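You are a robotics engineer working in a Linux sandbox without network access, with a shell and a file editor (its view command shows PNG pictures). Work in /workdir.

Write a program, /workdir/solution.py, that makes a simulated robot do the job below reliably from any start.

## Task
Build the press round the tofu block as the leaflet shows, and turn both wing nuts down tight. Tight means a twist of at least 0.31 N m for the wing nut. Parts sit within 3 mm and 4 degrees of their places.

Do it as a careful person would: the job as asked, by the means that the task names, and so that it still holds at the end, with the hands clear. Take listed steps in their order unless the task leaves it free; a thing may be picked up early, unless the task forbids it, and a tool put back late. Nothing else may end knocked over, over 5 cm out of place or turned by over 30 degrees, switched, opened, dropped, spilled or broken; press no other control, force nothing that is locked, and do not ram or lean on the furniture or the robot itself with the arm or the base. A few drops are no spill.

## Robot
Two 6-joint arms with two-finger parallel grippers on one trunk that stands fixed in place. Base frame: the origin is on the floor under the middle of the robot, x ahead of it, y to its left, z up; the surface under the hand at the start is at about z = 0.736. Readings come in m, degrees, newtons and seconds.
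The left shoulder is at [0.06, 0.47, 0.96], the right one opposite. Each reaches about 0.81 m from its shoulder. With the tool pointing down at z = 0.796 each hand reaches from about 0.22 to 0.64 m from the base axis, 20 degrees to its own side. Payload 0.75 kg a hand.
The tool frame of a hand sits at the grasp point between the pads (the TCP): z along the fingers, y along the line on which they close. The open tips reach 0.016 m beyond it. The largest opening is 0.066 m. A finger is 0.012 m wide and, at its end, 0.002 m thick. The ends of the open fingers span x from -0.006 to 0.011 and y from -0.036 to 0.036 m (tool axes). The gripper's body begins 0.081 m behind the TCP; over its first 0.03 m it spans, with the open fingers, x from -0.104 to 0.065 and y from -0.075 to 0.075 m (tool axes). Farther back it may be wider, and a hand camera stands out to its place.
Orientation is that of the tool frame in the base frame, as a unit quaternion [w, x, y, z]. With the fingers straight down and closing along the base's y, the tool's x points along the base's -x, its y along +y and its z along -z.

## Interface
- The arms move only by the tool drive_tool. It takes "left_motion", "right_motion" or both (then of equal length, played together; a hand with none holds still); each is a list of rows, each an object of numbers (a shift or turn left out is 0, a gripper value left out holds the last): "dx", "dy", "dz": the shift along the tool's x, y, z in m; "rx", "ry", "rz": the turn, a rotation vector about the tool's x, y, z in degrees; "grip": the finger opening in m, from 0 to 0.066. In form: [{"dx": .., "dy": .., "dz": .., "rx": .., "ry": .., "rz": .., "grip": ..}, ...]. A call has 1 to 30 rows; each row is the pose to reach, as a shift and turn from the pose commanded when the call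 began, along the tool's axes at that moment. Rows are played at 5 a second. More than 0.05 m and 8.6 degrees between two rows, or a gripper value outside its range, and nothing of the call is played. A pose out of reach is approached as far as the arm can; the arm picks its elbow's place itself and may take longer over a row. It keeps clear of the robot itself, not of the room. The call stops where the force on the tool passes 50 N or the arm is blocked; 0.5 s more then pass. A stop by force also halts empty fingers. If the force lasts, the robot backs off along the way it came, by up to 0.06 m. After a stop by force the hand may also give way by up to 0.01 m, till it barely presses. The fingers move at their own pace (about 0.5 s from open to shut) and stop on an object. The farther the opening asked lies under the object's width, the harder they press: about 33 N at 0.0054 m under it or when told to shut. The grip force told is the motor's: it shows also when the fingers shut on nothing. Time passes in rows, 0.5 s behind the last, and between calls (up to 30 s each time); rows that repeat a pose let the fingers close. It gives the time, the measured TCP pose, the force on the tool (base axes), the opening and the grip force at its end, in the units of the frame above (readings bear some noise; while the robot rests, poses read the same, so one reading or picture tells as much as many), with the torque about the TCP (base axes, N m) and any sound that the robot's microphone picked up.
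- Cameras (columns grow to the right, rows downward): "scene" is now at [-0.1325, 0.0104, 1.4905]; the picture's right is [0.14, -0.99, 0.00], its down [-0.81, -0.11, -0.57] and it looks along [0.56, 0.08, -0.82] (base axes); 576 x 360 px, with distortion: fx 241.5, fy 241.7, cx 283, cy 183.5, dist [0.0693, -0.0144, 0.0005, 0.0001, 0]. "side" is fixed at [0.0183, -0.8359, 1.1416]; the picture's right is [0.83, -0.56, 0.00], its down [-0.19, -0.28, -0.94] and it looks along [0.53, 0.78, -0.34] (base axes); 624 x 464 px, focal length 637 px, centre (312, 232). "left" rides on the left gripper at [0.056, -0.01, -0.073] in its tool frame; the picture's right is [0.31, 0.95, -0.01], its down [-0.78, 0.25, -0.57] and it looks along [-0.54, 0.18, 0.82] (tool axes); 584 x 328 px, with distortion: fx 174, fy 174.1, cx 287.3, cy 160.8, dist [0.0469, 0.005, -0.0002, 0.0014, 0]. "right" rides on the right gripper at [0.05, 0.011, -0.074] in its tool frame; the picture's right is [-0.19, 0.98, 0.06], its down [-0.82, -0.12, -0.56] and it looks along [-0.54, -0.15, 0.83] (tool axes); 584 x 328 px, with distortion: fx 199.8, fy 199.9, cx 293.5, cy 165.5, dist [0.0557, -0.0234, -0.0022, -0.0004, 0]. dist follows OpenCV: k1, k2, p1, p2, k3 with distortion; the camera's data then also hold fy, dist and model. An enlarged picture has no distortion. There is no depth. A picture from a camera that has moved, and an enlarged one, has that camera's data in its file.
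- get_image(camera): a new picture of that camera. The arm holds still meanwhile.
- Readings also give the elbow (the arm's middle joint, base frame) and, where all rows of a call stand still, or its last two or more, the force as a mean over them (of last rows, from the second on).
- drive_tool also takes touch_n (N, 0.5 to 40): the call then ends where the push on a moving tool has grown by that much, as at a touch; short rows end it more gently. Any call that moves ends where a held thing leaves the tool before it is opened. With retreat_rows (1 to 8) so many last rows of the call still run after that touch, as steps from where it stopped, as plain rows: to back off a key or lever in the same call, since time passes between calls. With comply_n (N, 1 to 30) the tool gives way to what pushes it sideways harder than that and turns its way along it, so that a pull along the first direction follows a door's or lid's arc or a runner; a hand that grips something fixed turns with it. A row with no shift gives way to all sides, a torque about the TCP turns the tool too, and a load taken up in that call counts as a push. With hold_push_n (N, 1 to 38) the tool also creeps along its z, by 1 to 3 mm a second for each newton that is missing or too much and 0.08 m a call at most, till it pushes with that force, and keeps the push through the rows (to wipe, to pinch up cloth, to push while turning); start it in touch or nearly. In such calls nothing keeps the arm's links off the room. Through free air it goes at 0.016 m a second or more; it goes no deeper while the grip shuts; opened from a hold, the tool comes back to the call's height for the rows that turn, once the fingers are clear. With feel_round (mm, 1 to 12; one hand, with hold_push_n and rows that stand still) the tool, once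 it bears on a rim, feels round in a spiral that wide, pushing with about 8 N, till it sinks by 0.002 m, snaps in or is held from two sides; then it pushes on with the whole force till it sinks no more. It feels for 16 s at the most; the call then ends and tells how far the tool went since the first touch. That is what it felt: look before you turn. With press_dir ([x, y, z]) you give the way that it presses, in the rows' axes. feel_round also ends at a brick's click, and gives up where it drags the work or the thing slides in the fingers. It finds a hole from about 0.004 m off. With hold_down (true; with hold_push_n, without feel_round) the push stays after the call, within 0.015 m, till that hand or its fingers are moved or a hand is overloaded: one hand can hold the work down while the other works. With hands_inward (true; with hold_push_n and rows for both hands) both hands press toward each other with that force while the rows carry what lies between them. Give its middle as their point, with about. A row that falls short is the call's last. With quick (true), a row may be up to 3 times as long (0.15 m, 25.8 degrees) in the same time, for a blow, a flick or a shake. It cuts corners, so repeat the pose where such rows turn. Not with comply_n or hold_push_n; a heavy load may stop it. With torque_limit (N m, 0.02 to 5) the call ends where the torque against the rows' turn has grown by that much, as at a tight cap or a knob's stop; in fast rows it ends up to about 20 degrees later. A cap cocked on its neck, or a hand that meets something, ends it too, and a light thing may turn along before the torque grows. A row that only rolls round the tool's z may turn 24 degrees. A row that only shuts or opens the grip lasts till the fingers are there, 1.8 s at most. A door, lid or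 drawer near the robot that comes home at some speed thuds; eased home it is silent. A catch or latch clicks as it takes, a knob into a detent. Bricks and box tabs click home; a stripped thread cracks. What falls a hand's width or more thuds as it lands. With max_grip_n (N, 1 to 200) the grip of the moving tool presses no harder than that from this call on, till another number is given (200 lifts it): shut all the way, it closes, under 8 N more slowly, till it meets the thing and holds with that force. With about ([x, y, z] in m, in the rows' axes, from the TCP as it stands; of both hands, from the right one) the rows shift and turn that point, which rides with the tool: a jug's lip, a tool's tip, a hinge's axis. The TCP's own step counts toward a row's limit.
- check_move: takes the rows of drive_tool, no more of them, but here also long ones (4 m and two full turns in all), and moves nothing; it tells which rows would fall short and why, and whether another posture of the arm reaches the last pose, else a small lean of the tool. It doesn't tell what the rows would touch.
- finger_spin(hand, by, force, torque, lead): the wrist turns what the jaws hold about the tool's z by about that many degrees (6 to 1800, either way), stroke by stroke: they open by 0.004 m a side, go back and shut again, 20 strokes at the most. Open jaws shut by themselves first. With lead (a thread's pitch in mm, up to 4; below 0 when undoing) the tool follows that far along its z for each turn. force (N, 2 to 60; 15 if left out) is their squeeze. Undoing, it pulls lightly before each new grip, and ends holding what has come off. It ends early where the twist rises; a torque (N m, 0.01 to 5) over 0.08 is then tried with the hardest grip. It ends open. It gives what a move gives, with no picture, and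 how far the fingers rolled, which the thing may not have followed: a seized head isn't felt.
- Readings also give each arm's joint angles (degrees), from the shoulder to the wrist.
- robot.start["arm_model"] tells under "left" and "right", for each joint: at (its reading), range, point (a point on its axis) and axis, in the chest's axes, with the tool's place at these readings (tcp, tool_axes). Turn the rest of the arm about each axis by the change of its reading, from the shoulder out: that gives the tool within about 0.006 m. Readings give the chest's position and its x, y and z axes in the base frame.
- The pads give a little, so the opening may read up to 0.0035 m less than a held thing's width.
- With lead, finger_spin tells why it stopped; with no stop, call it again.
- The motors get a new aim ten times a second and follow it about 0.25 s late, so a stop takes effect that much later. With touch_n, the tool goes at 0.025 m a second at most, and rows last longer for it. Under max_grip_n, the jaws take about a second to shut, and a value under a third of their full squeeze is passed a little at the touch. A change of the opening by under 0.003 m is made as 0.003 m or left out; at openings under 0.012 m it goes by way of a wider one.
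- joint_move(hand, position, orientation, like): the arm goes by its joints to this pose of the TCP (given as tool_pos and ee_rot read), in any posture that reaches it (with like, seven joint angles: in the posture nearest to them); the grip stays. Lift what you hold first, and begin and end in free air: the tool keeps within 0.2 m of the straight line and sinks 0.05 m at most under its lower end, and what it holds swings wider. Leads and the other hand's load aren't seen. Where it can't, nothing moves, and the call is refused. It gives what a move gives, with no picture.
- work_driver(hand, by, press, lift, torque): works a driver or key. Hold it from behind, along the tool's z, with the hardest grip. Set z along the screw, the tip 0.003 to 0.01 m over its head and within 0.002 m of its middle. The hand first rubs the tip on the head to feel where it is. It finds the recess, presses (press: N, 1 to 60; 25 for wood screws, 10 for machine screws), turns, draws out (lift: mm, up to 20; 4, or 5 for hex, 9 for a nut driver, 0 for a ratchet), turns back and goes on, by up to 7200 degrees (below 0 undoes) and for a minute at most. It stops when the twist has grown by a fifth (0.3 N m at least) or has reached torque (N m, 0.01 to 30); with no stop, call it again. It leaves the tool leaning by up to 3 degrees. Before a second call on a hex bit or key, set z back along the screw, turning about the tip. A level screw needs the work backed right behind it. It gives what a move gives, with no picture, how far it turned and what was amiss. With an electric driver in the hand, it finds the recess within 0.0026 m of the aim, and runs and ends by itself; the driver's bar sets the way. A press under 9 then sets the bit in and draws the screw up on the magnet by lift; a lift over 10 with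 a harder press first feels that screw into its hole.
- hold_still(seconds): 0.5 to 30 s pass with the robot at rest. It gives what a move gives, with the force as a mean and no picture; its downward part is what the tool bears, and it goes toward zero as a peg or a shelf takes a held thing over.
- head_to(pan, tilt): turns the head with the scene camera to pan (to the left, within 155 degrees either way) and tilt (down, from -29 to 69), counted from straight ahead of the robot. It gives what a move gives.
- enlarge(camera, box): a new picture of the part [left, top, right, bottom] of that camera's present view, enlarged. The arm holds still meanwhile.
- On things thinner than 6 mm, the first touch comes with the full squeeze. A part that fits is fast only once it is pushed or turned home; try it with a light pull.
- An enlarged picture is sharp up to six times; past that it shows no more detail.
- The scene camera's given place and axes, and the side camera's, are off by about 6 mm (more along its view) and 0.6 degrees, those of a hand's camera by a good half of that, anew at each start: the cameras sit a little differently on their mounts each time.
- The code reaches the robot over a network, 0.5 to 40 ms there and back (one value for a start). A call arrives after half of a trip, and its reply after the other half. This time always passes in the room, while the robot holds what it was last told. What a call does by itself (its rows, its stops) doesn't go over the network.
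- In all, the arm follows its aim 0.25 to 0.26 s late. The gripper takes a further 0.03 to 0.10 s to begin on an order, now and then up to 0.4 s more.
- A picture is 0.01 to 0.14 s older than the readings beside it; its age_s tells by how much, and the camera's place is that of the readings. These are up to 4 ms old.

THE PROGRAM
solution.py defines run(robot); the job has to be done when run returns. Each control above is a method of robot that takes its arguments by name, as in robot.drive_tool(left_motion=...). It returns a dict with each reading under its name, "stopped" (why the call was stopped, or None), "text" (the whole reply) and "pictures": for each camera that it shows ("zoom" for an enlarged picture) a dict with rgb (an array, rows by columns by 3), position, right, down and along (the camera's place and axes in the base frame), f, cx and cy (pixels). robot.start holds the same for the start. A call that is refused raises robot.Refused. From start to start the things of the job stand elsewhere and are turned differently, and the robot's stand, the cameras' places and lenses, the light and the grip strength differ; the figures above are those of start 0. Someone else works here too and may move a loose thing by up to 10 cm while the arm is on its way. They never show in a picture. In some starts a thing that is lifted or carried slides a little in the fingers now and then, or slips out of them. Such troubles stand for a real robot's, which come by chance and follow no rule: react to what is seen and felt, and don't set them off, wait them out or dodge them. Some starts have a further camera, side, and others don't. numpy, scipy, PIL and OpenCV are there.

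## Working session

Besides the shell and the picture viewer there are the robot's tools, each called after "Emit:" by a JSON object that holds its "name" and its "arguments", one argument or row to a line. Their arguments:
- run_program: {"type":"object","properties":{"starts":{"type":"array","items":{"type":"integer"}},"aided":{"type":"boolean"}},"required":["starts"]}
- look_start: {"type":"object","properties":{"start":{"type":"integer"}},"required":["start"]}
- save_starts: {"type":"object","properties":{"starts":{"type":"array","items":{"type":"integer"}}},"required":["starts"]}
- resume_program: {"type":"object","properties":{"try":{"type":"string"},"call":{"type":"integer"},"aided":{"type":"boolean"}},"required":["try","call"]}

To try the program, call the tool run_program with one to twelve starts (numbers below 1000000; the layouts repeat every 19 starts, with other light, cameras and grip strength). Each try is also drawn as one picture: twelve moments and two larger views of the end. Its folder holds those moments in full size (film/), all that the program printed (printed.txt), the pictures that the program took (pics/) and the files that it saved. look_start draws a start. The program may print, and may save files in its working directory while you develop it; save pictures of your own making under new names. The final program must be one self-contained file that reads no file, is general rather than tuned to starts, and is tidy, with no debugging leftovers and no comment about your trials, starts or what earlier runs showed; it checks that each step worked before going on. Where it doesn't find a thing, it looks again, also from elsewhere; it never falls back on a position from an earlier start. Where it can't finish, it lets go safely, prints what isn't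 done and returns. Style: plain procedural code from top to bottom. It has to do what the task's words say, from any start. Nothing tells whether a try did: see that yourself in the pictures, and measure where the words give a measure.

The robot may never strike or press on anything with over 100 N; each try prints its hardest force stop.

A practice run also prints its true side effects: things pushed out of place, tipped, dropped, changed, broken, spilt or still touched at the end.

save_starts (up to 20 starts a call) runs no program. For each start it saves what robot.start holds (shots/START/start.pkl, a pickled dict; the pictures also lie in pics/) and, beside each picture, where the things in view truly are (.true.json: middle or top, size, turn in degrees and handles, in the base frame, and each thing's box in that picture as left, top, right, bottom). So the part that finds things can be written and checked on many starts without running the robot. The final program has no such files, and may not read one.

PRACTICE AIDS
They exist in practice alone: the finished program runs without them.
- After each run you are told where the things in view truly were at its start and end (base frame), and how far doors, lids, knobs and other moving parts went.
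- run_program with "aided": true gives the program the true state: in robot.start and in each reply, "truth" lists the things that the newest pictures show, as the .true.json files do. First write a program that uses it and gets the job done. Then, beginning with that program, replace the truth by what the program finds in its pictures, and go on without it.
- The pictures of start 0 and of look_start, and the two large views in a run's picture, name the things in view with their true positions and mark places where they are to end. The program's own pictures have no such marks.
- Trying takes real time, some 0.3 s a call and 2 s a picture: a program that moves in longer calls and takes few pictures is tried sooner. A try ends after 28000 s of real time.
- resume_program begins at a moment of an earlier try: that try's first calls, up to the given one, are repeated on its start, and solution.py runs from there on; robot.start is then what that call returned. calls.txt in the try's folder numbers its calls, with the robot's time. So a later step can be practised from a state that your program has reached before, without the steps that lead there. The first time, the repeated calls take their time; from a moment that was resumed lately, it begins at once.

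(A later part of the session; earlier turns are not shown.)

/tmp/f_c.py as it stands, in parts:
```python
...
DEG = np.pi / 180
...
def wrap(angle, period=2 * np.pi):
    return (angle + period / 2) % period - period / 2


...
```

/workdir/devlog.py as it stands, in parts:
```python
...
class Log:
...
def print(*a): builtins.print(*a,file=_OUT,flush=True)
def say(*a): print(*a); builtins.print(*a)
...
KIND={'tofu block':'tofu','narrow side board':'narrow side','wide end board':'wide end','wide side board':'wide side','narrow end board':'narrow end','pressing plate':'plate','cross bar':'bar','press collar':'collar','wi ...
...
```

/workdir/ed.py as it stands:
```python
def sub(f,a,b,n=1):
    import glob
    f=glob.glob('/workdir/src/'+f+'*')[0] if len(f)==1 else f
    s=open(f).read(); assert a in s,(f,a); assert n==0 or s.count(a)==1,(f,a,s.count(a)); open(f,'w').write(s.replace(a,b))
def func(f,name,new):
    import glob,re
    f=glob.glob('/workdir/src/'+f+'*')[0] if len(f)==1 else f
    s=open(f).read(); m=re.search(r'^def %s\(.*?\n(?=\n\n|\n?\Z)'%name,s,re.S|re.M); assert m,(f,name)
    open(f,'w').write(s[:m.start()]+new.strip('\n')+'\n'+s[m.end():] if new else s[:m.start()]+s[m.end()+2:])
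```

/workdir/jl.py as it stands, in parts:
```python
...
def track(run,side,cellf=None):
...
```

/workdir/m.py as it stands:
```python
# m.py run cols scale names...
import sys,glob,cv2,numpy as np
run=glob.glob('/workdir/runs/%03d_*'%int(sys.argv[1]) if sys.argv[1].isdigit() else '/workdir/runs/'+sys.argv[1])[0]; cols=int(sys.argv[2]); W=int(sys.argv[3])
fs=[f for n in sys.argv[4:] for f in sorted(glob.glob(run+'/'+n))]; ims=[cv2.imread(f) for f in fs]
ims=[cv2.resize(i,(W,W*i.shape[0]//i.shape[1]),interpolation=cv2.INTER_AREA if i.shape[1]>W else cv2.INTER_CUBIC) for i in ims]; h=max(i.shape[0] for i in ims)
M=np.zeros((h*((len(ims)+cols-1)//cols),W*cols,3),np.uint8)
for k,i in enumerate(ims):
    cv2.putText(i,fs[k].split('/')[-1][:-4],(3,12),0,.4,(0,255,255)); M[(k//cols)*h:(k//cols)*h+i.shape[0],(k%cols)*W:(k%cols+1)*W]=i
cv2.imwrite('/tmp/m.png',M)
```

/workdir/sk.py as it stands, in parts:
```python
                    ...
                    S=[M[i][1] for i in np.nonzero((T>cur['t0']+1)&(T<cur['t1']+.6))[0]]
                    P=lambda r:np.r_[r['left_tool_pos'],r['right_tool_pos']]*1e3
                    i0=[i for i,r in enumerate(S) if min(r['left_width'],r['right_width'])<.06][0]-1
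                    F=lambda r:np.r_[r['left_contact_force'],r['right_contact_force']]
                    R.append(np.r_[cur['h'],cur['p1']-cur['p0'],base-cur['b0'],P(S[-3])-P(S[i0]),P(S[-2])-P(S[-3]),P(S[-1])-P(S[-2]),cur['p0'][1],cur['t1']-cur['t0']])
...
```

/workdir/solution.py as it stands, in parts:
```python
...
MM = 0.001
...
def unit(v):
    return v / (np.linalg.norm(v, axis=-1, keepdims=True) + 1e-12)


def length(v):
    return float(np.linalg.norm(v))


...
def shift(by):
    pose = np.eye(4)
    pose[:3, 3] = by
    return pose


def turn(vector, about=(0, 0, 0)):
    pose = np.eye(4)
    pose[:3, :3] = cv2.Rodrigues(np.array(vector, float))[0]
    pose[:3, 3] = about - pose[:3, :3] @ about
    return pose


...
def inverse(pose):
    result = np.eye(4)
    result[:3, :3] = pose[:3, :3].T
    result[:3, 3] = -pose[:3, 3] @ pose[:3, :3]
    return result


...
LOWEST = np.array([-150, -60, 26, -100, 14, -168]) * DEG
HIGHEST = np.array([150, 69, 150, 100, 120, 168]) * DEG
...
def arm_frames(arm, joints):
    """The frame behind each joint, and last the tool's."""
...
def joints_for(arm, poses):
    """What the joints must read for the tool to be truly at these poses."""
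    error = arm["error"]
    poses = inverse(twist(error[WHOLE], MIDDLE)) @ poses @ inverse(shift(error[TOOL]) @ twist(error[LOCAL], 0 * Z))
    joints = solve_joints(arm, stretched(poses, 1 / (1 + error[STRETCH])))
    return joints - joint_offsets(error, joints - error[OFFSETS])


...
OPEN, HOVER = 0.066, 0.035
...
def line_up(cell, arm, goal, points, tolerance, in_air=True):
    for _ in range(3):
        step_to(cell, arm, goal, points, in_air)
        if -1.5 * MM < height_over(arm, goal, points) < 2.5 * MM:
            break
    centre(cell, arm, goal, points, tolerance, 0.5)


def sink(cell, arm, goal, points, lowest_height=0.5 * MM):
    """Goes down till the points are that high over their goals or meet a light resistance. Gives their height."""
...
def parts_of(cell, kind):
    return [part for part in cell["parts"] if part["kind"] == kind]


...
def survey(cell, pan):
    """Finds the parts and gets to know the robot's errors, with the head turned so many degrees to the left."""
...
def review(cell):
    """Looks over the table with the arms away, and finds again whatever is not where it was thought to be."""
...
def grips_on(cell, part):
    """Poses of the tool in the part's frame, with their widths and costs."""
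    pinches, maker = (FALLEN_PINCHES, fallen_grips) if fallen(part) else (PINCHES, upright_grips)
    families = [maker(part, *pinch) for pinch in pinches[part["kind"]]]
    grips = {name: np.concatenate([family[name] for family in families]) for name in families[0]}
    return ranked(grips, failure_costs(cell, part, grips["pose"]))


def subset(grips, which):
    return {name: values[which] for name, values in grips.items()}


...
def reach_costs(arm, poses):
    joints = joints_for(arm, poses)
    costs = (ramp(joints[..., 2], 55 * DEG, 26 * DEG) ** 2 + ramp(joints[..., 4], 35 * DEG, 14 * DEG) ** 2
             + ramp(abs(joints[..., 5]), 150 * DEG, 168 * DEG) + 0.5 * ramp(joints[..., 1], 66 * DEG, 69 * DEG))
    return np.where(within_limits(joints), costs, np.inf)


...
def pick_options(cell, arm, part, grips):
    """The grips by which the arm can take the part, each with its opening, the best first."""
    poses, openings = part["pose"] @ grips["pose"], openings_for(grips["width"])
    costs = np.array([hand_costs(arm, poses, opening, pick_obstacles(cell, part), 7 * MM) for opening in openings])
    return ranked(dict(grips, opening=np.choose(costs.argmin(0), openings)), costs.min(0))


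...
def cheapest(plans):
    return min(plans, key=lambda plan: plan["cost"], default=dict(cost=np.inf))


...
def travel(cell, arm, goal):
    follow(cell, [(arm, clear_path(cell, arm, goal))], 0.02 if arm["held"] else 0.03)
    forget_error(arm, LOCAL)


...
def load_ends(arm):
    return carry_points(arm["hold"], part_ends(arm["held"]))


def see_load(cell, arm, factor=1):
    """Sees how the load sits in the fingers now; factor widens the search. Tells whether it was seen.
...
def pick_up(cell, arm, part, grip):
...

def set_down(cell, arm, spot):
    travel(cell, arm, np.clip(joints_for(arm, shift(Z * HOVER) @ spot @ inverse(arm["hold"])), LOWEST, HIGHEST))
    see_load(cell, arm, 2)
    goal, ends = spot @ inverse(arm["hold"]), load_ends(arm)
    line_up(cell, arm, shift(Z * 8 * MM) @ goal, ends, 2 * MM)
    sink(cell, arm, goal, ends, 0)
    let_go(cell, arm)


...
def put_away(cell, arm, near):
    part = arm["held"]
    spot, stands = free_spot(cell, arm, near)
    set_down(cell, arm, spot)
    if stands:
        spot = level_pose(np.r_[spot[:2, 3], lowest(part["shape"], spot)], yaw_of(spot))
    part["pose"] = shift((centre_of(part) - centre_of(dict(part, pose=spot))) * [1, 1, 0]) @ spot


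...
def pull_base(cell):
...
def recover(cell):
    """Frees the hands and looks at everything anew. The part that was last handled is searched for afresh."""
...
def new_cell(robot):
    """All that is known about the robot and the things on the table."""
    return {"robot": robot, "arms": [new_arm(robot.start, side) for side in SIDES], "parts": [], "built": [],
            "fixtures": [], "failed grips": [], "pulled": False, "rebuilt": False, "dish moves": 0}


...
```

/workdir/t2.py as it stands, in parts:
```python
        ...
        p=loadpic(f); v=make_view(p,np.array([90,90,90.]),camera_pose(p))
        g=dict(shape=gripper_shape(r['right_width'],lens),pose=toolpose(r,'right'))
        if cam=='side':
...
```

View /tmp/m.png

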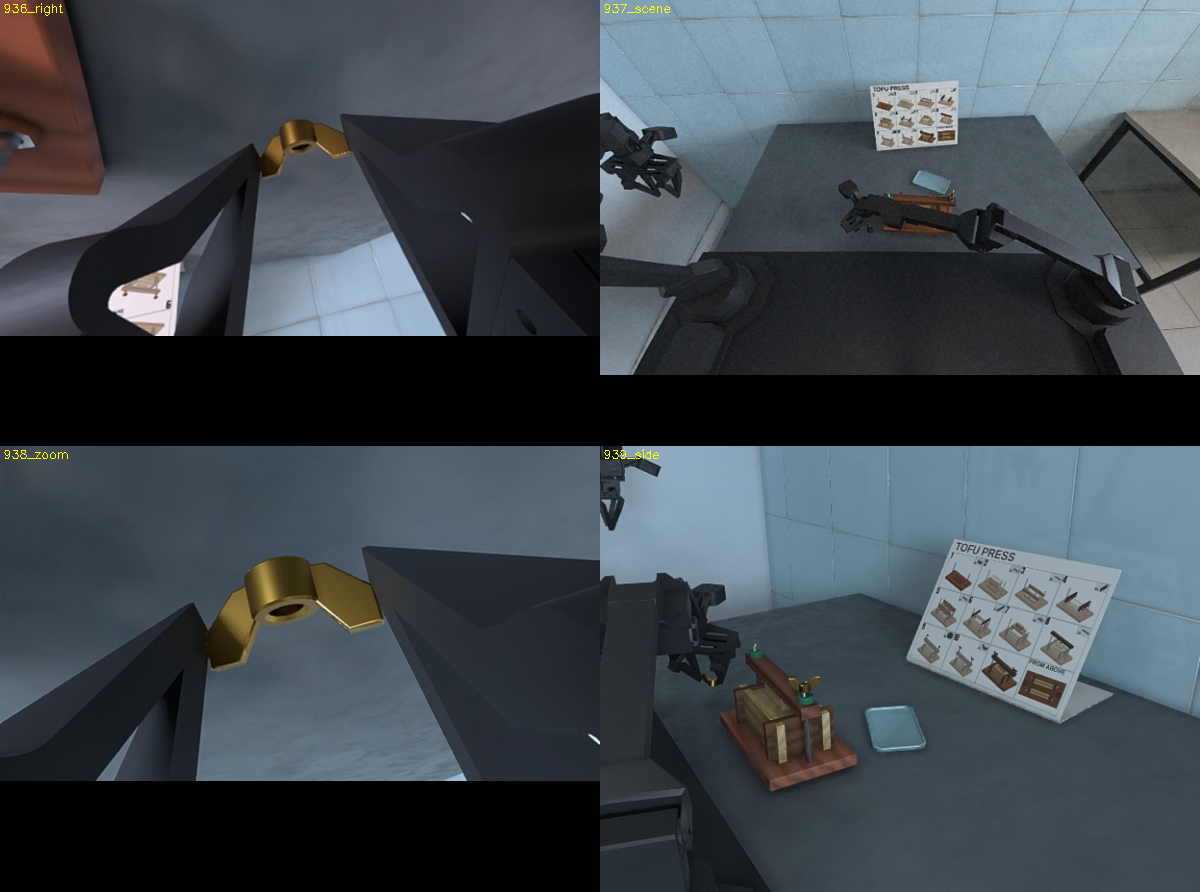

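```bash
cd /workdir && sed -n 255,305p src/k_build.py; python - <<'EOF'
import pickle,glob
f=sorted(glob.glob('/workdir/shots/*/start.pkl'))[0]
s=pickle.load(open(f,'rb'))
print(s['arm_model']['right']['range'])
EOF
grep -h "spot" runs/06*/printed.txt runs/059*/printed.txt runs/04[34]*/printed.txt runs/03[459]*/printed.txt 2>/dev/null | wc -l; cat build.py s.py s3.py | head -120
```

```text
        if 5 < len(cell["built"]) < 10 and astray(cell, cell["built"][0]) > 2.9 * MM and not cell["rebuilt"]:
            cell.update(rebuilt=True, built=cell["built"][:5])
            clear_press(cell)
        count = len(cell["built"])
        movable = cell["built"][:3 if count < 5 else int(count == 5)] + cell["built"][9:] * (count == 10)
        strays = [part for part in movable if astray(cell, part) > TOLERANCES[part["kind"]] * (1 + 0.2 * lap)]
        plan = best_grip(cell, strays[0], "placing") if strays else dict(cost=np.inf)
        if not np.isfinite(plan["cost"]):
            return
        print('ADJUST', strays[0]['kind'], '%.1f' % plan['cost'], plan['arm']['side'], gd(plan['grip']))
        take_hold(cell, plan["arm"], strays[0], plan["grip"], grip_force(cell, strays[0]))
        settle(cell, plan["arm"], strays[0]["place"])


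def clear_press(cell):
    """Takes off whatever lies on the press without being in a place, from the top down."""
    for part in sorted(loose_parts(cell), key=lambda part: -centre_of(part)[2]):
        height = centre_of(part)[2] - TABLE - DECK * MM
        if height > 0 and gaps(part["shape"], [shift(-Z * height) @ part["pose"]], [cell["base"]])[0] < 0.025:
            plan = best_grip(cell, part, "balanced")
            if not np.isfinite(plan["cost"]):
                raise Failed(f"the {part['kind']} can't be taken off the press")
            print('CLEAR', part['kind'], '%.1f' % plan['cost'], plan['arm']['side'], gd(plan['grip']))
            pick_up(cell, plan["arm"], part, plan["grip"])
            put_away(cell, plan["arm"], part["pose"])


def build_in(cell, kind):
    clear_press(cell)
    straighten(cell)
    park(cell)
    cell["press view"] = press_view(cell)
    for _ in range(7):
        aims = aims_for(cell, kind)
        plan = cheapest(plan_transfer(cell, part, aims) for part in loose_parts(cell) if part["kind"] == kind)
        if not np.isfinite(plan["cost"]):
            raise Failed(f"no {kind} is found where a hand can take it")
        print('PLAN', plan['part']['kind'], '%.1f' % plan['cost'], plan['arm']['side'], gd(plan['grip']) if 'grip' in plan else 'DRAG', (plan['slide'], difference(plan['part']['pose'], plan['spot']) / U6) if 'spot' in plan else '')
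        if "drag" in plan:
            drag(cell, plan)
        elif "spot" in plan:
            stage(cell, plan)
        elif fallen(plan["part"]):
            stage(cell, dict(plan, spot=plan["part"]["pose"], slide=False))
        else:
            pick_up(cell, plan["arm"], plan["part"], plan["grip"])
            put_in(cell, plan["arm"], plan["grip"])
            return
    raise Failed(f"the {kind} could not be brought within reach")


[[-175.0, 175.0], [-104.0, 70.0], [0.0, 0.0], [2.0, 178.0], [-175.0, 175.0], [-105.0, 126.0], [-175.0, 175.0]]
0
# build.py [script.py|-] [run_dir call]  -> dev solution.py
import sys,glob,pickle,zlib,base64,json
from dev import loadpic
s=''.join(open(f).read() for f in sorted(glob.glob('/workdir/src/*.py')))+open('/workdir/devlog.py').read()
if len(sys.argv)>2:
    run=sys.argv[2]; cell=pickle.load(open('%s/cell%03d.pkl'%(run,int(sys.argv[3])),'rb')); st=run.split('start')[1].split('_')[0].strip('/')
    first=sorted(glob.glob(f'/workdir/runs/*_start{st}/pics/000_left.png'))[0]
    pics={c:loadpic(first.replace('left',c)) for c in('left','right','scene')}
    for p in pics.values(): p['rgb']=p['rgb'].shape
    s+='CALL=%d\n'%int(sys.argv[3])
    s+='STATE=%r\n'%base64.b64encode(zlib.compress(pickle.dumps((cell,pics))))
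if sys.argv[1]!='-': s+=open(sys.argv[1]).read()
open('/workdir/solution.py','w').write(s); compile(s,'s','exec')
T0=time.time(); _do_step=do_step; _run=run
def do_step(cell,*a):
    if time.time()-T0>5400: raise RuntimeError("dev time")
    _do_step(cell,*a); save(cell)
def run(robot):
    import traceback
    ROB[0]=Log(robot)
    try: _run(ROB[0]); truth(CELL[0],say)
    except Exception as e: print(traceback.format_exc()); say('EXC',repr(e)[:200])
    T=[l for l in open('out.txt') if l.startswith(('Trouble','Not done','The press'))]
    say('built',len(CELL[0]['built']),'real %.0f'%(time.time()-T0),*[l.strip()[:70] for l in T[-7:]])
_check_seat=check_seat; FORCED=[]; _pick_up=pick_up
def check_seat(cell,arm,part):
    _check_seat(cell,arm,part)
    if part['place'] not in FORCED: FORCED.append(part['place']); raise Failed('forced doubt '+part['kind'])
_build_in=build_in
def build_in(cell,kind):
    for place in free_places(cell,kind):
        print('EMPTY TEST'); seen_in_place(cell,dict(kind=kind,shape=cell["shapes"][kind],place=place,pose=place_pose(cell,place)),.75,4*MM)
    _build_in(cell,kind)
T0=time.time(); _do_step=do_step; _run=run
def do_step(cell,*a):
    if a[0]=="nut" or time.time()-T0>3300: raise RuntimeError("dev time")
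    _do_step(cell,*a); save(cell)
def run(robot):
    import traceback
    ROB[0]=Log(robot)
    try: _run(ROB[0]); truth(CELL[0],say)
    except Exception as e: print(traceback.format_exc()); say('EXC',repr(e)[:200])
    T=[l for l in open('out.txt') if l.startswith(('Trouble','Not done','The press'))]
    say('built',len(CELL[0]['built']),'real %.0f'%(time.time()-T0),*[l.strip()[:70] for l in T if "forced" not in l])
```

```bash
cd /workdir && python - <<'EOF'
import glob,re,numpy as np
H=[]
for f in sorted(glob.glob('runs/*/out.txt')):
    if int(f[5:8])<30: continue
    L=open(f).read().split('\n'); on=False; last=None; kind=''
    for l in L:
        s=l.strip()
        if s.startswith(('PLAN','CLEAR','DISH')): kind=s[:34]
        if s.startswith('spot'): on=True; last=None; sp=s
        elif on and s.startswith('sink'): last=s
        elif on and s.startswith('opened'):
            on=False
            if last:
                v=[float(x) for x in re.findall(r'-?\d+\.?\d*(?:e-?\d+)?',last.split('[')[1])]
                H.append((v[2],f[5:-8],kind,sp[:70],v[:2]))
h=np.array([x[0] for x in H]); print(len(h),np.percentile(h,[0,5,50,90,97,100]))
for x in sorted(H,reverse=True)[:14]: print(x)
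EOF
cat devlog.py | head -70; cat ed.py; cat d1.py | head -40
```

```text
196 [-1.5  -0.6   0.4   4.05 10.86 72.1 ]
(72.1, '043_start210', 'PLAN bar 6.6 left at [49.  0. 13.]', 'spot inf False [707.6 166.7   0. ] [102.7   0.    0. ]', [-4.1, -6.1])
(30.1, '059_start266', 'CLEAR narrow side 0.0 right at [0.', 'spot 5.901206168776589 True [480.  -25.    1.3] [ 77.4   0.  -12. ]', [0.6, -0.0])
(29.5, '030_start59', 'PLAN nut 8.5 right at [-14.   0.  ', 'spot inf False [ 763.9 -345.     0. ] [149.2   0.    0. ]', [-5.9, 0.6])
(12.1, '032_start6', 'PLAN nut 4.7 right at [0. 0. 6.] t', 'spot 0.9279831599086336 True [455.  75.   0.] [115.   0.   0.]', [0.6, 0.3])
(11.6, '033_start100', 'PLAN nut 4.7 right at [0. 2. 7.] t', 'spot 1.305621849001615 True [505.   75.    1.4] [165.    0.    9.5]', [1.1, 1.3])
(11.2, '038_start152', 'PLAN nut 4.4 right at [0. 0. 6.] t', 'spot 0.6046655200369716 True [480.  50.   0.] [111.9   0.    0. ]', [1.5, 1.1])
(10.8, '044_start236', 'PLAN nut 5.7 right at [0. 2. 7.] t', 'spot 2.1270415534978064 True [280. 175.   0.] [165.2   0.    0. ]', [1.1, 3.2])
(9.7, '039_start175', 'PLAN nut 5.2 right at [16.  0. 12.', 'spot 1.5395995763065122 True [280. 175.   0.] [53.6  0.   0. ]', [0.5, 0.9])
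(8.7, '038_start160', 'CLEAR wide end 0.0 right at [ 0.  ', 'spot 2.2523939911411057 True [ 355. -225.    0.] [130.8   0.    0. ]', [0.4, 0.6])
(8.1, '035_start133', 'CLEAR narrow side 2.6 right at [-8', 'spot 3.551745274693941 True [630.  -50.    1.3] [90.9  0.  12. ]', [-0.2, 0.6])
(7.6, '030_start1', 'PLAN nut 5.1 right at [0. 0. 4.] t', 'spot 1.8196465764256904 True [280. 150.   0.] [77.4  0.   0. ]', [-1.8, 0.9])
(7.2, '039_start177', 'PLAN nut 4.7 right at [-15.   0.  ', 'spot 0.19257081707181786 True [455.  50.   0.] [99.4  0.   0. ]', [0.9, 1.3])
(7.2, '034_start96', 'PLAN nut 7.6 right at [-0. -2. 11.', 'spot 2.889296506572787 True [280. 200.   0.] [175.2   0.    0. ]', [-0.1, 1.3])
(6.7, '031_start82', 'PLAN nut 4.2 right at [0. 0. 6.] t', 'spot 0.1900701944082158 True [480.  50.  -0.] [85.3  0.   0. ]', [1.3, 1.7])
import pickle, time
np.set_printoptions(suppress=True, linewidth=200, precision=1)
U6=np.r_[[MM]*3,[DEG]*3]
class Log:
    def __init__(s, robot):
        s.robot=robot; s.start=robot.start; s.Refused=robot.Refused; s.n=globals().get('CALL',0); s.last=None
        s.f=open('log.pkl','wb'); s.rec('start',{},robot.start)
    def rec(s,name,kw,r):
        r=dict(r); r['n']=s.n; r['pictures']={k:{a:b for a,b in v.items() if a!='rgb'} for k,v in r.get('pictures',{}).items()}
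        pickle.dump((name,kw,r),s.f); s.f.flush()
    def __getattr__(s,name):
        if name.startswith('__'): raise AttributeError(name)
        def f(**kw):
            s.n+=1
            r=getattr(s.robot,name)(**kw); s.rec(name,kw,r)
            if 'time' in r: s.last=r
            if r.get('stopped'): print('  [%d] STOP'%s.n,name,r['stopped'])
            snd=[k+': '+str(v) for k,v in r.items() if 'sound' in k.lower() or 'heard' in k.lower() or 'out of reach' in k]
            if snd: print('  [%d]'%s.n,snd)
            return r
        return f
import zlib, base64, builtins
_OUT=open('out.txt','w')
def print(*a): builtins.print(*a,file=_OUT,flush=True)
def say(*a): print(*a); builtins.print(*a)
_fit_hand=fit_hand; ROB=[None]; _make_view=make_view
def make_view(picture,grey,pose,*a):
    v=_make_view(picture,grey,pose,*a); v['rgb']=undistorted(picture,pose)[0].clip(0,255).astype(np.uint8); return v
def _overlay(view,bodies,others):
    im=cv2.resize(view['rgb'],None,fx=2,fy=2,interpolation=cv2.INTER_CUBIC)
    s=visible_samples(view,list(bodies),list(others)+view.get('hiding',[]),5)
    for p,c in zip(s['pixel'],s['crease']):
        q=((p+0.5)*2-0.5).round().astype(int)
        im[max(q[1],0):q[1]+2,max(q[0],0):q[0]+2]=(0,255,255) if c else (255,0,255)
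    return im
def fit_hand(arm,own,other,bodies,freedoms,others=()):
    P=true_pose(arm,own[0]['joints']); r=_fit_hand(arm,own,other,bodies,freedoms,others)
    if freedoms:
        n=ROB[0].n; t=freedoms[-1]['members'][0]
        for i,v in enumerate(own+other): cv2.imwrite('look%03d_%d.jpg'%(n,i),_overlay(v,bodies,others)[...,::-1])
        print('  [%d] look'%n,t['kind'],'m %.2f/%d'%(t['match'],t['seen']),'views',*['%.2f'%v['match'] for v in own+other],'hand',(difference(P,r[0])/U6).round(1),'moved',(freedoms[-1]['basis']@freedoms[-1]['amount']/U6).round(1))
    return r
KIND={'tofu block':'tofu','narrow side board':'narrow side','wide end board':'wide end','wide side board':'wide side','narrow end board':'narrow end','pressing plate':'plate','cross bar':'bar','press collar':'collar','wing nut':'nut'}
def truth(cell,out=None):
    if 'truth' not in cell['robot'].start: return
    T=cell['robot'].get_image(camera='scene')['truth']; b=[t for t in T if t['name']=='press base']
    if not b: return
    B=inverse(level_pose(np.r_[b[0]['centre'][:2],b[0]['foot_top_z'][0]],b[0]['yaw']*DEG)); r=[]
    for t in T:
        k=KIND.get(t['name']); p=carry_points(B,np.r_[t['centre'][:2],t['foot_top_z'][0]])
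        if k and abs(p[0])<.135 and abs(p[1])<.075:
            d,pl=min((((p-np.array(pl[:3])*cell['size'])/MM,pl) for pl in STEPS[k][0]),key=lambda d:length(d[0])); a=wrap(t['yaw']-b[0]['yaw']-pl[3],180)*(k not in('nut','collar'))
            r.append(''.join(w[0] for w in k.split())+(' %.1f'%length(d) if length(d)<2.3 and abs(a)<3 else ' !(%.1f %.1f %.1f %.0f)'%(*d,a)))
    (out or print)('   TRUE yaw',b[0]['yaw'],*r)
def save(cell):
    truth(cell)
    c={k:v for k,v in cell.items() if k not in('robot','shapes','press view')}; sh=[p.pop('shape') for p in cell['parts']]
    c['sizes']=[s['size'] for s in sh]
    open('cell%03d.pkl'%cell['robot'].n,'wb').write(pickle.dumps(c)); print('  checkpoint',cell['robot'].n)
    for p,s in zip(cell['parts'],sh): p['shape']=s
def reshape(cell):
    cell['shapes']=part_shapes(cell['size'])
    for p,s in zip(cell['parts'],cell['sizes']): p['shape']=finished(dish_shape(),s) if p['kind']=='dish' else cell['shapes'][p['kind']]
_new_cell=new_cell; CELL=[None]
def new_cell(robot):
    if 'STATE' in globals():
        cell,pics=pickle.loads(zlib.decompress(base64.b64decode(STATE))); cell['robot']=robot; reshape(cell); cell.setdefault('rebuilt',False)
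        robot.start=dict(robot.start,pictures={k:dict(v,rgb=np.zeros(v['rgb'],np.uint8)) for k,v in pics.items()})
    else: cell=_new_cell(robot)
    CELL[0]=cell; return cell
def sub(f,a,b,n=1):
    import glob
    f=glob.glob('/workdir/src/'+f+'*')[0] if len(f)==1 else f
    s=open(f).read(); assert a in s,(f,a); assert n==0 or s.count(a)==1,(f,a,s.count(a)); open(f,'w').write(s.replace(a,b))
def func(f,name,new):
    import glob,re
    f=glob.glob('/workdir/src/'+f+'*')[0] if len(f)==1 else f
    s=open(f).read(); m=re.search(r'^def %s\(.*?\n(?=\n\n|\n?\Z)'%name,s,re.S|re.M); assert m,(f,name)
    open(f,'w').write(s[:m.start()]+new.strip('\n')+'\n'+s[m.end():] if new else s[:m.start()]+s[m.end()+2:])
T0=time.time()
def eul(P): return (Rotation.from_matrix(P[:3,:3]).as_euler('ZYX')/DEG).round()
def tell(cell,kind):
    for t in cell['robot'].get_image(camera='scene')['truth']:
        if KIND.get(t['name'])==kind: print('   T',kind,np.array(t['centre'])/MM,np.array(t['size'])/MM,t['yaw'])
def stand_all(cell):
    bad=0
    for i in range(9):
        F=[p for p in loose_parts(cell) if fallen(p)]
        if not F: return 'ok%d/%d'%(i,bad) if not missing_kinds(cell) else 'MISSING'
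        try:
            plan=plan_transfer(cell,F[0],[])
            if not np.isfinite(plan['cost']): return 'NOPLAN'
            print('PLAN', plan['part']['kind'], eul(F[0]['pose']), '%.1f' % plan['cost'], plan['arm']['side'], gd(plan['grip']) if 'grip' in plan else 'DRAG', (plan['slide'], difference(plan['part']['pose'], plan['spot']) / U6) if 'spot' in plan else '')
            if 'drag' in plan: drag(cell,plan)
            else: stage(cell,{'spot':F[0]['pose'],'slide':False,**plan})
        except Failed as e:
            print('Trouble',e); bad+=1; recover(cell)
        tell(cell,F[0]['kind'])
    return 'STUCK'
def run(robot):
    import traceback
    rng=np.random.default_rng(int(abs(robot.start['left_tool_pos'][0])*1e4)); res=[]
    try:
        cell=begin(robot); pull_base(cell); save(cell)
        for kind in rng.permutation(['narrow side','wide side','wide end','narrow end','nut','nut','collar']):
            if time.time()-T0>1500: break
            plan=cheapest(dict(best_grip(cell,p,'balanced'),part=p) for p in parts_of(cell,kind))
            if plan['cost']>3: continue
            arm=plan['arm']; print('DROP',kind)
            try:
                pick_up(cell,arm,plan['part'],plan['grip']); P=hand_pose(arm)
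                g=[shift(Z*rng.uniform(0,.06))@P@turn(X*s*35*DEG) for s in rng.permutation([-1,1])]
                move_straight(cell,arm,min(g,key=lambda g:reach_costs(arm,g)),8*MM); set_grip(cell,arm,OPEN); arm['held']=None
            except Failed as e: print('Trouble in drop',e)
            recover(cell); tell(cell,kind); save(cell)
            res.append(kind+' '+stand_all(cell)); print('RESULT',res[-1])
            if 'ok' not in res[-1]: break
    except Exception as e: print(traceback.format_exc()); say('EXC',repr(e)[:200])
    say(*res,'real %.0f'%(time.time()-T0))
```

```bash
cd /workdir && python - <<'EOF'
import glob,re,numpy as np
for run,key in [('043_start210','spot inf'),('059_start266','spot 5.9012'),('032_start6','spot 0.92798'),('038_start152','spot 0.60466'),('044_start236','spot 2.12704'),('039_start175','spot 1.53959'),('038_start160','spot 2.25239'),('039_start177','spot 0.19257')]:
    L=open('runs/%s/out.txt'%run).read().split('\n')
    i=[k for k,l in enumerate(L) if key in l][0]
    j=[k for k,l in enumerate(L) if k>i and 'opened' in l][0]
    print('==',run)
    for l in L[i-(3 if 'inf' in key else 0):j+1]:
        if 'centre' in l and 'centre' in L[L.index(l,i)+1]: continue
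        print(l.strip()[:150])
EOF
cat jl.py
```

```text
== 043_start210
pick miss [-0.8  0.5 -0.2  0.2 -0.2 -0.2] opening 31.2 of 30.20686419876803
[630] look bar m 0.58/180 views 0.16 0.93 hand [ 0.3  0.6  0.4 -0.  -0.   0.1] moved [-1.   6.2 -0.6  3.1 -1.7  2. ]
[630] look bar m 0.94/204 views 0.94 0.93 hand [ 0.2  0.3  0.4 -0.  -0.   0. ] moved [-0.3  4.1 -0.7 11.9 -2.5 11.4]
spot inf False [707.6 166.7   0. ] [102.7   0.    0. ]
[633] look bar m 0.76/225 views 0.52 0.98 hand [ 0.   0.4  0.1  0.  -0.  -0. ] moved [ 0.4  1.8  5.3  1.1 -1.8  0.3]
[633] look bar m 0.76/225 views 0.51 0.98 hand [-0.1  0.3  0.   0.   0.  -0. ] moved [ 0.4  1.9  5.5  1.3 -2.6  0.3]
[633] look bar m 0.65/229 views 0.45 0.81 hand [-0.1  0.1  0.   0.   0.  -0. ] moved [ 0.1  3.1  5.5  1.1 -2.2  0.3]
[633] look bar m 0.66/192 views 0.52 0.83 hand [-0.1  0.4  0.   0.   0.  -0. ] moved [-2.2 12.7  5.6  1.1 -2.1  0.3]
sink 48.0 [-4.1 -6.1 72.1 10.9 -4.3 -0.6]
opened 55.699999999999996
== 059_start266
spot 5.901206168776589 True [480.  -25.    1.3] [ 77.4   0.  -12. ]
[1619] look narrow side m 0.59/145 views 0.45 0.67 hand [-0.2  0.  -0.3  0.   0.  -0.1] moved [ 0.2 -0.2 -1.1  1.1 -0.2  0.9]
[1619] look narrow side m 0.58/146 views 0.45 0.67 hand [-0.2  0.  -0.3  0.   0.  -0.1] moved [ 0.2 -0.1 -1.2  1.4 -0.3  1.2]
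[1619] look narrow side m 0.47/140 views 0.46 0.63 hand [-0.2 -0.  -0.3  0.   0.  -0.1] moved [ 2.9  9.6 -2.4  2.6  0.6  1.7]
[1619] look narrow side m 0.33/148 views 0.35 0.61 hand [-0.1 -0.1 -0.2  0.   0.  -0.1] moved [-2.7  4.9  8.7  0.  -5.1  4. ]
centre [ 1.1  0.4 22.4  0.  -0.4 -0.3] 1.6
sink 28.2 [ 1.   0.4 30.2 -0.2 -0.3 -0.3]
sink 26.0 [ 0.6 -0.  30.1 -0.2 -0.3 -0.3]
opened 37.3
== 032_start6
spot 0.9279831599086336 True [455.  75.   0.] [115.   0.   0.]
[816] look nut m 0.93/145 views 0.93 0.93 0.97 hand [-0.2  0.8 -0.1 -0.  -0.1 -0. ] moved [-0.3 -0.4  0.6 -1.  -0.3 -6.9]
centre [-0.  -0.   2.4  0.3  0.4 -0.2] 0.1
sink 8.3 [ 1.4 -0.   9.1  0.3 -0.2 -0.1]
sink 6.1 [ 0.6  0.3 12.1  0.2  0.3  0.2]
opened 41.599999999999994
== 038_start152
spot 0.6046655200369716 True [480.  50.   0.] [111.9   0.    0. ]
[960] look nut m 0.90/133 views 0.98 0.93 0.97 hand [-0.3 -0.1  0.2 -0.   0.   0. ] moved [ 0.1 -0.   0.3  0.1 -0.  -0.1]
centre [ 0.3  0.7  2.3  0.2 -0.1 -0.2] 0.9
sink 8.1 [ 1.5  1.1 11.2  0.2 -0.6  0. ]
opened 42.3
== 044_start236
spot 2.1270415534978064 True [280. 175.   0.] [165.2   0.    0. ]
[889] look nut m 0.88/265 views 0.91 0.87 1.00 hand [0. 0. 0. 0. 0. 0.] moved [-0.4 -1.   0.5  2.  -0.3  0.2]
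centre [-0.1  0.5  1.5  0.3 -0.2 -0.2] 0.7
sink 7.4 [ 1.1  3.2 10.8  0.9 -0.5 -0.1]
opened 66.0
== 039_start175
spot 1.5395995763065122 True [280. 175.   0.] [53.6  0.   0. ]
[996] look nut m 0.90/176 views 0.92 0.90 0.54 hand [ 0.1 -0.   0.2 -0.  -0.   0. ] moved [-0.1  0.1 -0.1  2.2 -1.9  0.1]
centre [-0.6 -1.5 -0.7  0.2  0.3  0.1] 1.7
sink 5.1 [-0.6 -1.5  3.3  0.1  0.3  0.1]
sink 2.3 [ 0.5  0.9  9.7  0.6  0.2 -0.1]
opened 28.799999999999997
== 038_start160
spot 2.2523939911411057 True [ 355. -225.    0.] [130.8   0.    0. ]
[627] look wide end m 0.88/117 views 0.91 0.74 hand [ 0.2  0.   0.1 -0.1  0.   0. ] moved [ 0.1  0.  -0.1 -0.2 -0.1  0.1]
centre [-0.  -0.1  1.   0.5  0.5 -0.2] 0.5
sink 6.8 [0.2 0.4 8.7 0.4 0.3 0.2]
sink 4.6 [0.4 0.6 8.7 0.3 0.3 0.2]
opened 37.0
== 039_start177
spot 0.19257081707181786 True [455.  50.   0.] [99.4  0.   0. ]
[1112] look nut m 0.83/176 views 0.92 0.87 0.96 hand [ 0.1  0.5 -0.1  0.  -0.1 -0.1] moved [-0.1 -0.4  1.8 -0.3 -1.8 -0.5]
[1112] look nut m 0.85/178 views 0.93 0.88 0.97 hand [ 0.1  0.5 -0.1  0.1 -0.1 -0. ] moved [-0.1 -0.4  1.7 -0.3 -1.8 -0.5]
centre [-0.4  0.2  0.5 -0.   0.1  0.2] 0.6
sink 6.3 [-0.3 -0.5  6.2 -0.2  0.2  0.1]
sink 4.1 [ 0.9  1.3  7.2  0.4 -0.2  0.4]
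opened 28.799999999999997
# jl.py run side first last [cell.pkl]: commands vs joints, as changes
from sim import *
import glob
np.set_printoptions(precision=2,suppress=True,linewidth=200,sign=' ',floatmode='fixed')
def track(run,side,cellf=None):
    L=loadlog(run)
    st=pickle.load(open('shots/0/start.pkl','rb'))
    arm=new_arm(st,side); cmd=None
    if cellf:
        c=pickle.load(open(cellf,'rb')); arm=[x for x in c['arms'] if x['side']==side][0]; cmd=arm_frames(arm,arm['command'])[-1]
    for name,kw,r in L:
        if name=='joint_move' and kw['hand']==side:
            cmd=shift(kw['position']); cmd[:3,:3]=Rotation.from_quat(np.roll(kw['orientation'],-1)).as_matrix()
        elif name=='drive_tool' and side+'_motion' in kw and cmd is not None:
            w=kw[side+'_motion'][-1]; cmd=cmd@shift([w['dx'],w['dy'],w['dz']])@turn(np.r_[w['rx'],w['ry'],w['rz']]*DEG)
        else: continue
        note_readings(arm,r); yield r['n'],len(kw.get(side+'_motion',[])),arm['joints'].copy(),solve_joints(arm,cmd),r
if __name__=='__main__':
    run=glob.glob('/workdir/runs/%03d_*'%int(sys.argv[1]) if sys.argv[1].isdigit() else '/workdir/runs/'+sys.argv[1])[0]; side=sys.argv[2]; a,b=int(sys.argv[3]),int(sys.argv[4])
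    q0=c0=0
    for n,rows,q,c,r in track(run,side,*sys.argv[5:]):
        if a<=n<=b: print(n,'%2d'%rows,'dc',wrap(c-c0)[:5]/DEG,'dq',wrap(q-q0)[:5]/DEG,'c-q',wrap(c-q)/DEG)
        q0,c0=q,c
```

```bash
cd /workdir && export PYTHONPATH=$PYTHONPATH:/workdir && cat > /tmp/q.py <<'EOF'
from jl import *
for run,a,b in [('039_start175',997,1008),('032_start6',817,826),('038_start152',961,968),('044_start236',890,897),('038_start160',628,634),('059_start266',1620,1630)]:
    print('==',run)
    try:
        for n,rows,q,c,r in track('/workdir/runs/'+run,'right'):
            if a<=n<=b: print(n,'q',q[[0,1,2,4]]/DEG,'c-q',wrap(c-q)[[0,1,2,4]]/DEG,'z %.1f'%(r['right_tool_pos'][2]*1000),'F',r['right_contact_force'],'w',r['right_width'])
            if n>b: break
    except Exception as e: print(repr(e))
EOF
python /tmp/q.py 2>&1 | cut -c1-170 | head -70; python m.py 059_start266 2 600 'look1619_*.jpg'
```

```text
== 039_start175
997 q [ 73.14  69.41  33.63  45.97] c-q [-0.34 -0.45 -1.39  0.09] z 773.2 F [-4.1, -11.8, 1.7] w 0.0032
998 q [ 73.14  69.95  33.31  45.79] c-q [-0.33 -0.69 -1.07 -0.37] z 769.2 F [-3.0, -10.7, 2.3] w 0.0032
999 q [ 73.13  69.93  32.26  46.40] c-q [-0.32 -2.74 -0.02 -0.88] z 775.6 F [2.1, 8.8, -3.5] w 0.0032
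1000 q [ 73.12  69.94  32.24  46.38] c-q [-0.32 -2.75 -0.00 -0.86] z 775.7 F [3.0, 9.7, -2.2] w 0.0032
1001 q [ 73.12  69.96  32.22  46.04] c-q [-0.31 -2.77  0.02 -0.52] z 776.2 F [2.3, 8.7, -2.6] w 0.0288
1002 q [ 72.98  65.76  32.93  49.05] c-q [-0.40 -2.00 -1.19  0.33] z 817.1 F [4.2, 13.8, -1.2] w 0.0288
1003 q [-2.04  6.95 89.80 73.13] c-q [-0.14 -1.64  0.23 -0.22] z 1018.8 F [5.5, 0.0, 0.5] w 0.0288
1004 q [-36.88 -19.82 118.72  81.23] c-q [-0.39 -0.88 -0.03 -0.06] z 1016.1 F [3.1, -1.4, 0.7] w 0.0288
== 032_start6
817 q [ 40.15  70.01  38.15  58.55] c-q [-0.05 -0.94 -0.70 -0.18] z 771.3 F [-7.0, -6.7, 2.2] w 0.0154
818 q [ 40.14  69.59  38.22  58.82] c-q [-0.03 -2.51 -0.76  0.07] z 776.7 F [5.6, 4.0, -3.8] w 0.0154
819 q [ 40.17  69.71  38.21  58.80] c-q [-0.07 -0.81 -0.76  0.06] z 775.7 F [-7.7, -6.2, 2.2] w 0.0154
820 q [ 40.17  69.99  37.81  58.62] c-q [-0.07 -0.99 -0.36  0.05] z 774.3 F [2.2, 1.8, -0.1] w 0.0154
821 q [ 40.14  70.11  36.97  59.66] c-q [-0.04 -2.78  0.48 -0.39] z 777.4 F [6.1, 6.7, -2.8] w 0.0154
822 q [ 40.14  70.11  36.97  59.66] c-q [-0.04 -2.78  0.48 -0.39] z 777.4 F [6.4, 6.0, -3.9] w 0.0154
823 q [ 40.12  70.10  37.01  59.52] c-q [-0.02 -2.77  0.44 -0.25] z 777.5 F [7.8, 6.4, -3.7] w 0.0416
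824 q [ 40.09  66.09  38.00  61.40] c-q [-0.07 -2.43 -0.50  0.36] z 814.6 F [8.5, 6.7, -3.3] w 0.0416
825 q [-34.00 -16.40 115.16  80.07] c-q [ 0.13 -1.25 -0.01  0.37] z 1019.2 F [3.2, -0.7, 1.0] w 0.0416
826 q [-36.72 -19.95 118.37  81.22] c-q [-0.23 -1.06  0.00  0.02] z 1018.5 F [3.8, -1.7, 1.0] w 0.0416
== 038_start152
961 q [ 42.74  65.27  45.33  52.63] c-q [-0.39 -0.56 -0.96 -0.41] z 758.9 F [-7.6, -5.7, 2.1] w 0.0163
962 q [ 42.77  64.88  45.46  52.27] c-q [-0.42 -2.09 -1.10 -0.13] z 762.9 F [1.6, 0.7, -2.2] w 0.0163
963 q [ 42.77  64.91  45.22  52.22] c-q [-0.41 -0.32 -0.86  0.09] z 763.8 F [-0.1, 0.1, 1.9] w 0.0163
964 q [ 42.78  64.89  45.42  52.23] c-q [-0.42 -1.29 -1.06  0.08] z 762.8 F [2.0, 2.3, -0.5] w 0.0163
965 q [ 42.77  64.89  45.42  52.32] c-q [-0.41 -1.29 -1.06 -0.01] z 762.7 F [3.4, 3.8, -1.2] w 0.0423
966 q [ 42.76  61.16  45.70  54.92] c-q [ 0.17 -2.17 -0.85 -0.10] z 799.4 F [5.8, 3.8, -2.1] w 0.0423
967 q [-35.86 -18.86 117.57  80.82] c-q [-0.26 -0.80  0.07 -0.22] z 1017.8 F [3.4, -1.6, 2.1] w 0.0423
968 q [-37.13 -19.99 118.63  81.18] c-q [-0.13 -0.80  0.06 -0.21] z 1017.3 F [1.5, -0.5, 0.9] w 0.0423
== 044_start236
890 q [ 71.39  66.86  39.32  45.13] c-q [ 0.14 -0.04 -2.19  0.55] z 764.2 F [-2.9, -10.6, 1.4] w 0.041
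891 q [ 71.39  67.14  38.74  44.72] c-q [ 0.14 -0.25 -1.61  0.70] z 765.5 F [-0.4, -3.7, 1.9] w 0.041
892 q [ 71.38  67.23  38.30  45.43] c-q [ 0.15 -1.31 -1.16 -0.01] z 766.2 F [-0.9, -4.4, -0.2] w 0.041
893 q [ 71.38  67.24  38.28  45.30] c-q [ 0.16 -1.32 -1.14  0.11] z 766.4 F [0.4, 2.0, -0.9] w 0.066
894 q [ 71.45  63.53  38.21  48.44] c-q [ 0.20 -2.16 -1.33 -0.20] z 806.0 F [-0.3, 0.3, -3.0] w 0.066
895 q [-5.18  3.27 94.41 73.22] c-q [-0.09 -1.03 -0.49  0.19] z 1018.6 F [4.8, 0.6, 0.0] w 0.066
896 q [-36.89 -19.82 118.43  81.24] c-q [ 0.01 -0.87 -0.24  0.08] z 1017.6 F [2.9, -1.6, 1.3] w 0.066
== 038_start160
628 q [  37.27   27.75  109.61   43.22] c-q [-0.07 -0.04 -0.16 -0.17] z 777.2 F [-1.0, -0.8, 5.6] w 0.0109
629 q [  37.24   27.93  109.60   43.02] c-q [ 0.55  0.02 -0.16 -0.23] z 776.0 F [-1.9, -3.4, 6.8] w 0.0109
630 q [  37.27   27.97  109.61   43.12] c-q [ 0.28 -0.43 -0.20 -0.15] z 775.7 F [-1.1, -0.4, 0.7] w 0.0109
631 q [  37.39   28.01  109.61   42.94] c-q [ 0.16  0.24 -0.21 -0.20] z 775.4 F [-2.2, -2.3, 7.6] w 0.0109
632 q [  37.43   28.10  109.43   43.15] c-q [ 0.13  0.48 -0.03 -0.46] z 775.4 F [-2.0, -2.0, 11.8] w 0.0109
633 q [  37.43   28.10  109.43   43.15] c-q [ 0.13 -0.80 -0.03 -0.46] z 775.4 F [-0.6, -0.4, 4.8] w 0.0109
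634 q [  37.45   28.12  109.44   42.92] c-q [ 0.11 -0.81 -0.03 -0.23] z 775.3 F [1.1, -0.7, 0.3] w 0.037
== 059_start266
1620 q [ 50.19  66.19  30.98  76.87] c-q [-0.36  1.41  0.20 -0.43] z 793.6 F [-1.8, -0.6, 16.9] w 0.0112
1621 q [ 50.20  65.84  32.00  75.73] c-q [-0.38  2.33  1.22  0.40] z 792.1 F [5.1, 6.4, 22.0] w 0.0112
1622 q [ 50.19  65.83  32.91  75.30] c-q [-0.37  3.03  0.93  1.14] z 787.3 F [-0.9, -1.6, 22.9] w 0.0112
1623 q [ 50.19  65.88  32.65  78.65] c-q [-0.20  0.52  0.61  0.69] z 787.1 F [1.5, 1.4, 11.3] w 0.0112
1624 q [ 50.20  66.34  31.74  79.36] c-q [-0.22  1.20  1.52 -0.08] z 787.0 F [-3.4, -2.2, 17.1] w 0.0112
1625 q [ 50.20  66.02  32.41  79.00] c-q [-0.22  2.18  0.85  0.96] z 786.9 F [5.1, 6.9, 19.3] w 0.0112
1626 q [ 50.19  65.83  32.80  79.48] c-q [-0.21  0.35  0.46  0.48] z 786.7 F [7.7, 8.8, 9.6] w 0.0112
1627 q [ 50.21  67.09  32.89  80.89] c-q [-0.22 -0.91  0.37 -0.93] z 772.8 F [-4.3, -3.7, 1.7] w 0.0373
1628 q [ 50.58  63.59  32.10  82.71] c-q [ 0.45 -2.28 -0.09 -0.36] z 813.4 F [8.3, 9.6, -1.4] w 0.0372
1629 q [ 58.58  38.36  81.71  63.22] c-q [ 0.39 -1.87 -0.17  0.10] z 808.5 F [4.3, 5.9, -2.6] w 0.0372
```

```bash
cd /workdir && export PYTHONPATH=$PYTHONPATH:/workdir && rm -rf /workdir/src_c && cp -r src src_c && python - <<'EOF'
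from ed import *
func('i','set_down','''
def carry_over(cell, arm, spot):
    """Brings the load over the spot. Tells whether the arm, as it is seen there, reaches down to it."""
    travel(cell, arm, np.clip(joints_for(arm, shift(Z * HOVER) @ spot @ inverse(arm["hold"])), LOWEST, HIGHEST))
    see_load(cell, arm, 2)
    return np.isfinite(reach_costs(arm, spot @ inverse(arm["hold"])))


def set_down(cell, arm, spot):
    """Lowers the load and lets go. If it stops high it is sent on once more, since a joint may only have stuck."""
    goal, ends = spot @ inverse(arm["hold"]), load_ends(arm)
    line_up(cell, arm, shift(Z * 8 * MM) @ goal, ends, 2 * MM)
    if sink(cell, arm, goal, ends, 0) > 3 * MM:
        sink(cell, arm, goal, ends, 0)
    let_go(cell, arm)
''')
sub('i','''    part = arm["held"]
    spot, stands = free_spot(cell, arm, near)
    set_down(cell, arm, spot)
''','''    """Leaves the load near that pose. Where the arm proves too short for the spot, it picks another."""
    part = arm["held"]
    for _ in range(3):
        spot, stands = free_spot(cell, arm, near)
        if carry_over(cell, arm, spot):
            break
    set_down(cell, arm, spot)
''')
EOF
cat > s4.py <<'EOF'
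T0=time.time(); RES=[]; FORCE=[False]; TRIES=[0]
_free_spot=free_spot; _let_go=let_go
def free_spot(cell,arm,near):
    spot,stands=_free_spot(cell,arm,near); TRIES[0]+=1
    if FORCE[0]:
        FORCE[0]=False; out=unit((spot[:3,3]-arm['shoulder'])*[1,1,0]); s=spot
        for _ in range(12):
            s=shift(2*MM*out)@s
            if np.isinf(reach_costs(arm,s@inverse(arm['hold']))): return shift(5*MM*out)@s,stands
    return spot,stands
def let_go(cell,arm,*a):
    if arm['held'] and arm['held']['kind'] in ('nut','collar'):
        T=cell['robot'].get_image(camera=arm['side'])['truth']+cell['robot'].get_image(camera='scene')['truth']
        p=arm_frames(arm,arm['joints'])[-1][:3,3]
        t=min((t for t in T if KIND.get(t['name'])==arm['held']['kind']),key=lambda t:length(p-t['centre']))
        z=[t for t in cell['robot'].start['truth'] if t['name']=='press base'][0]['foot_top_z'][0]
        RES.append('%s n%d h%.0f J2 %.0f;'%(arm['held']['kind'][0],TRIES[0],(t['foot_top_z'][0]-z)/MM,arm['joints'][1]/DEG)); print('RELEASE',RES[-1])
    _let_go(cell,arm,*a)
def run(robot):
    import traceback
    ROB[0]=Log(robot); cell=new_cell(ROB[0])
    try:
        survey(cell,0); pull_base(cell); n=0
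        while time.time()-T0<620 and n<8:
            n+=1
            try:
                plans=[]
                for part in parts_of(cell,('collar','nut','nut')[n%3]):
                    for arm in cell['arms']:
                        g=grips_on(cell,part); P=part['pose']@g['pose']
                        out=unit((part['pose'][:3,3]-arm['shoulder'])*[1,1,0])
                        o=pick_options(cell,arm,part,subset(g,g['balanced']&(P[:,:3,2]@out>0.3)))
                        plans+=[dict(cost=c,arm=arm,part=part,grip=subset(o,0)) for c in o['cost'][:1]]
                plan=cheapest(plans); arm,part=plan['arm'],plan['part']
                out=unit((part['pose'][:3,3]-arm['shoulder'])*[1,1,0]); a=(20,-20)[n%2]*DEG*-np.sign(arm['shoulder'][1])
                near=turn(Z*a,arm['shoulder'])@shift(out*(0.76-length((part['pose'][:3,3]-arm['shoulder'])[:2])))@part['pose']
                pick_up(cell,arm,part,plan['grip']); FORCE[0]=n%2==1; TRIES[0]=0
                put_away(cell,arm,near); review(cell)
            except Failed as e: print('Trouble',e); RES.append('T(%s)'%e); recover(cell)
    except Exception as e: print(traceback.format_exc()); say('EXC',repr(e)[:200])
    say(*RES,'real %.0f'%(time.time()-T0))
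EOF
python build.py s4.py && python lint.py solution.py
```

```text
UNDEFINED STATE in new_cell
UNUSED begin
DUPLICATE new_cell
DUPLICATE fit_hand
DUPLICATE run
DUPLICATE let_go
DUPLICATE tumbled_guesses
DUPLICATE free_spot
DUPLICATE make_view
DUPLICATE find_near
```

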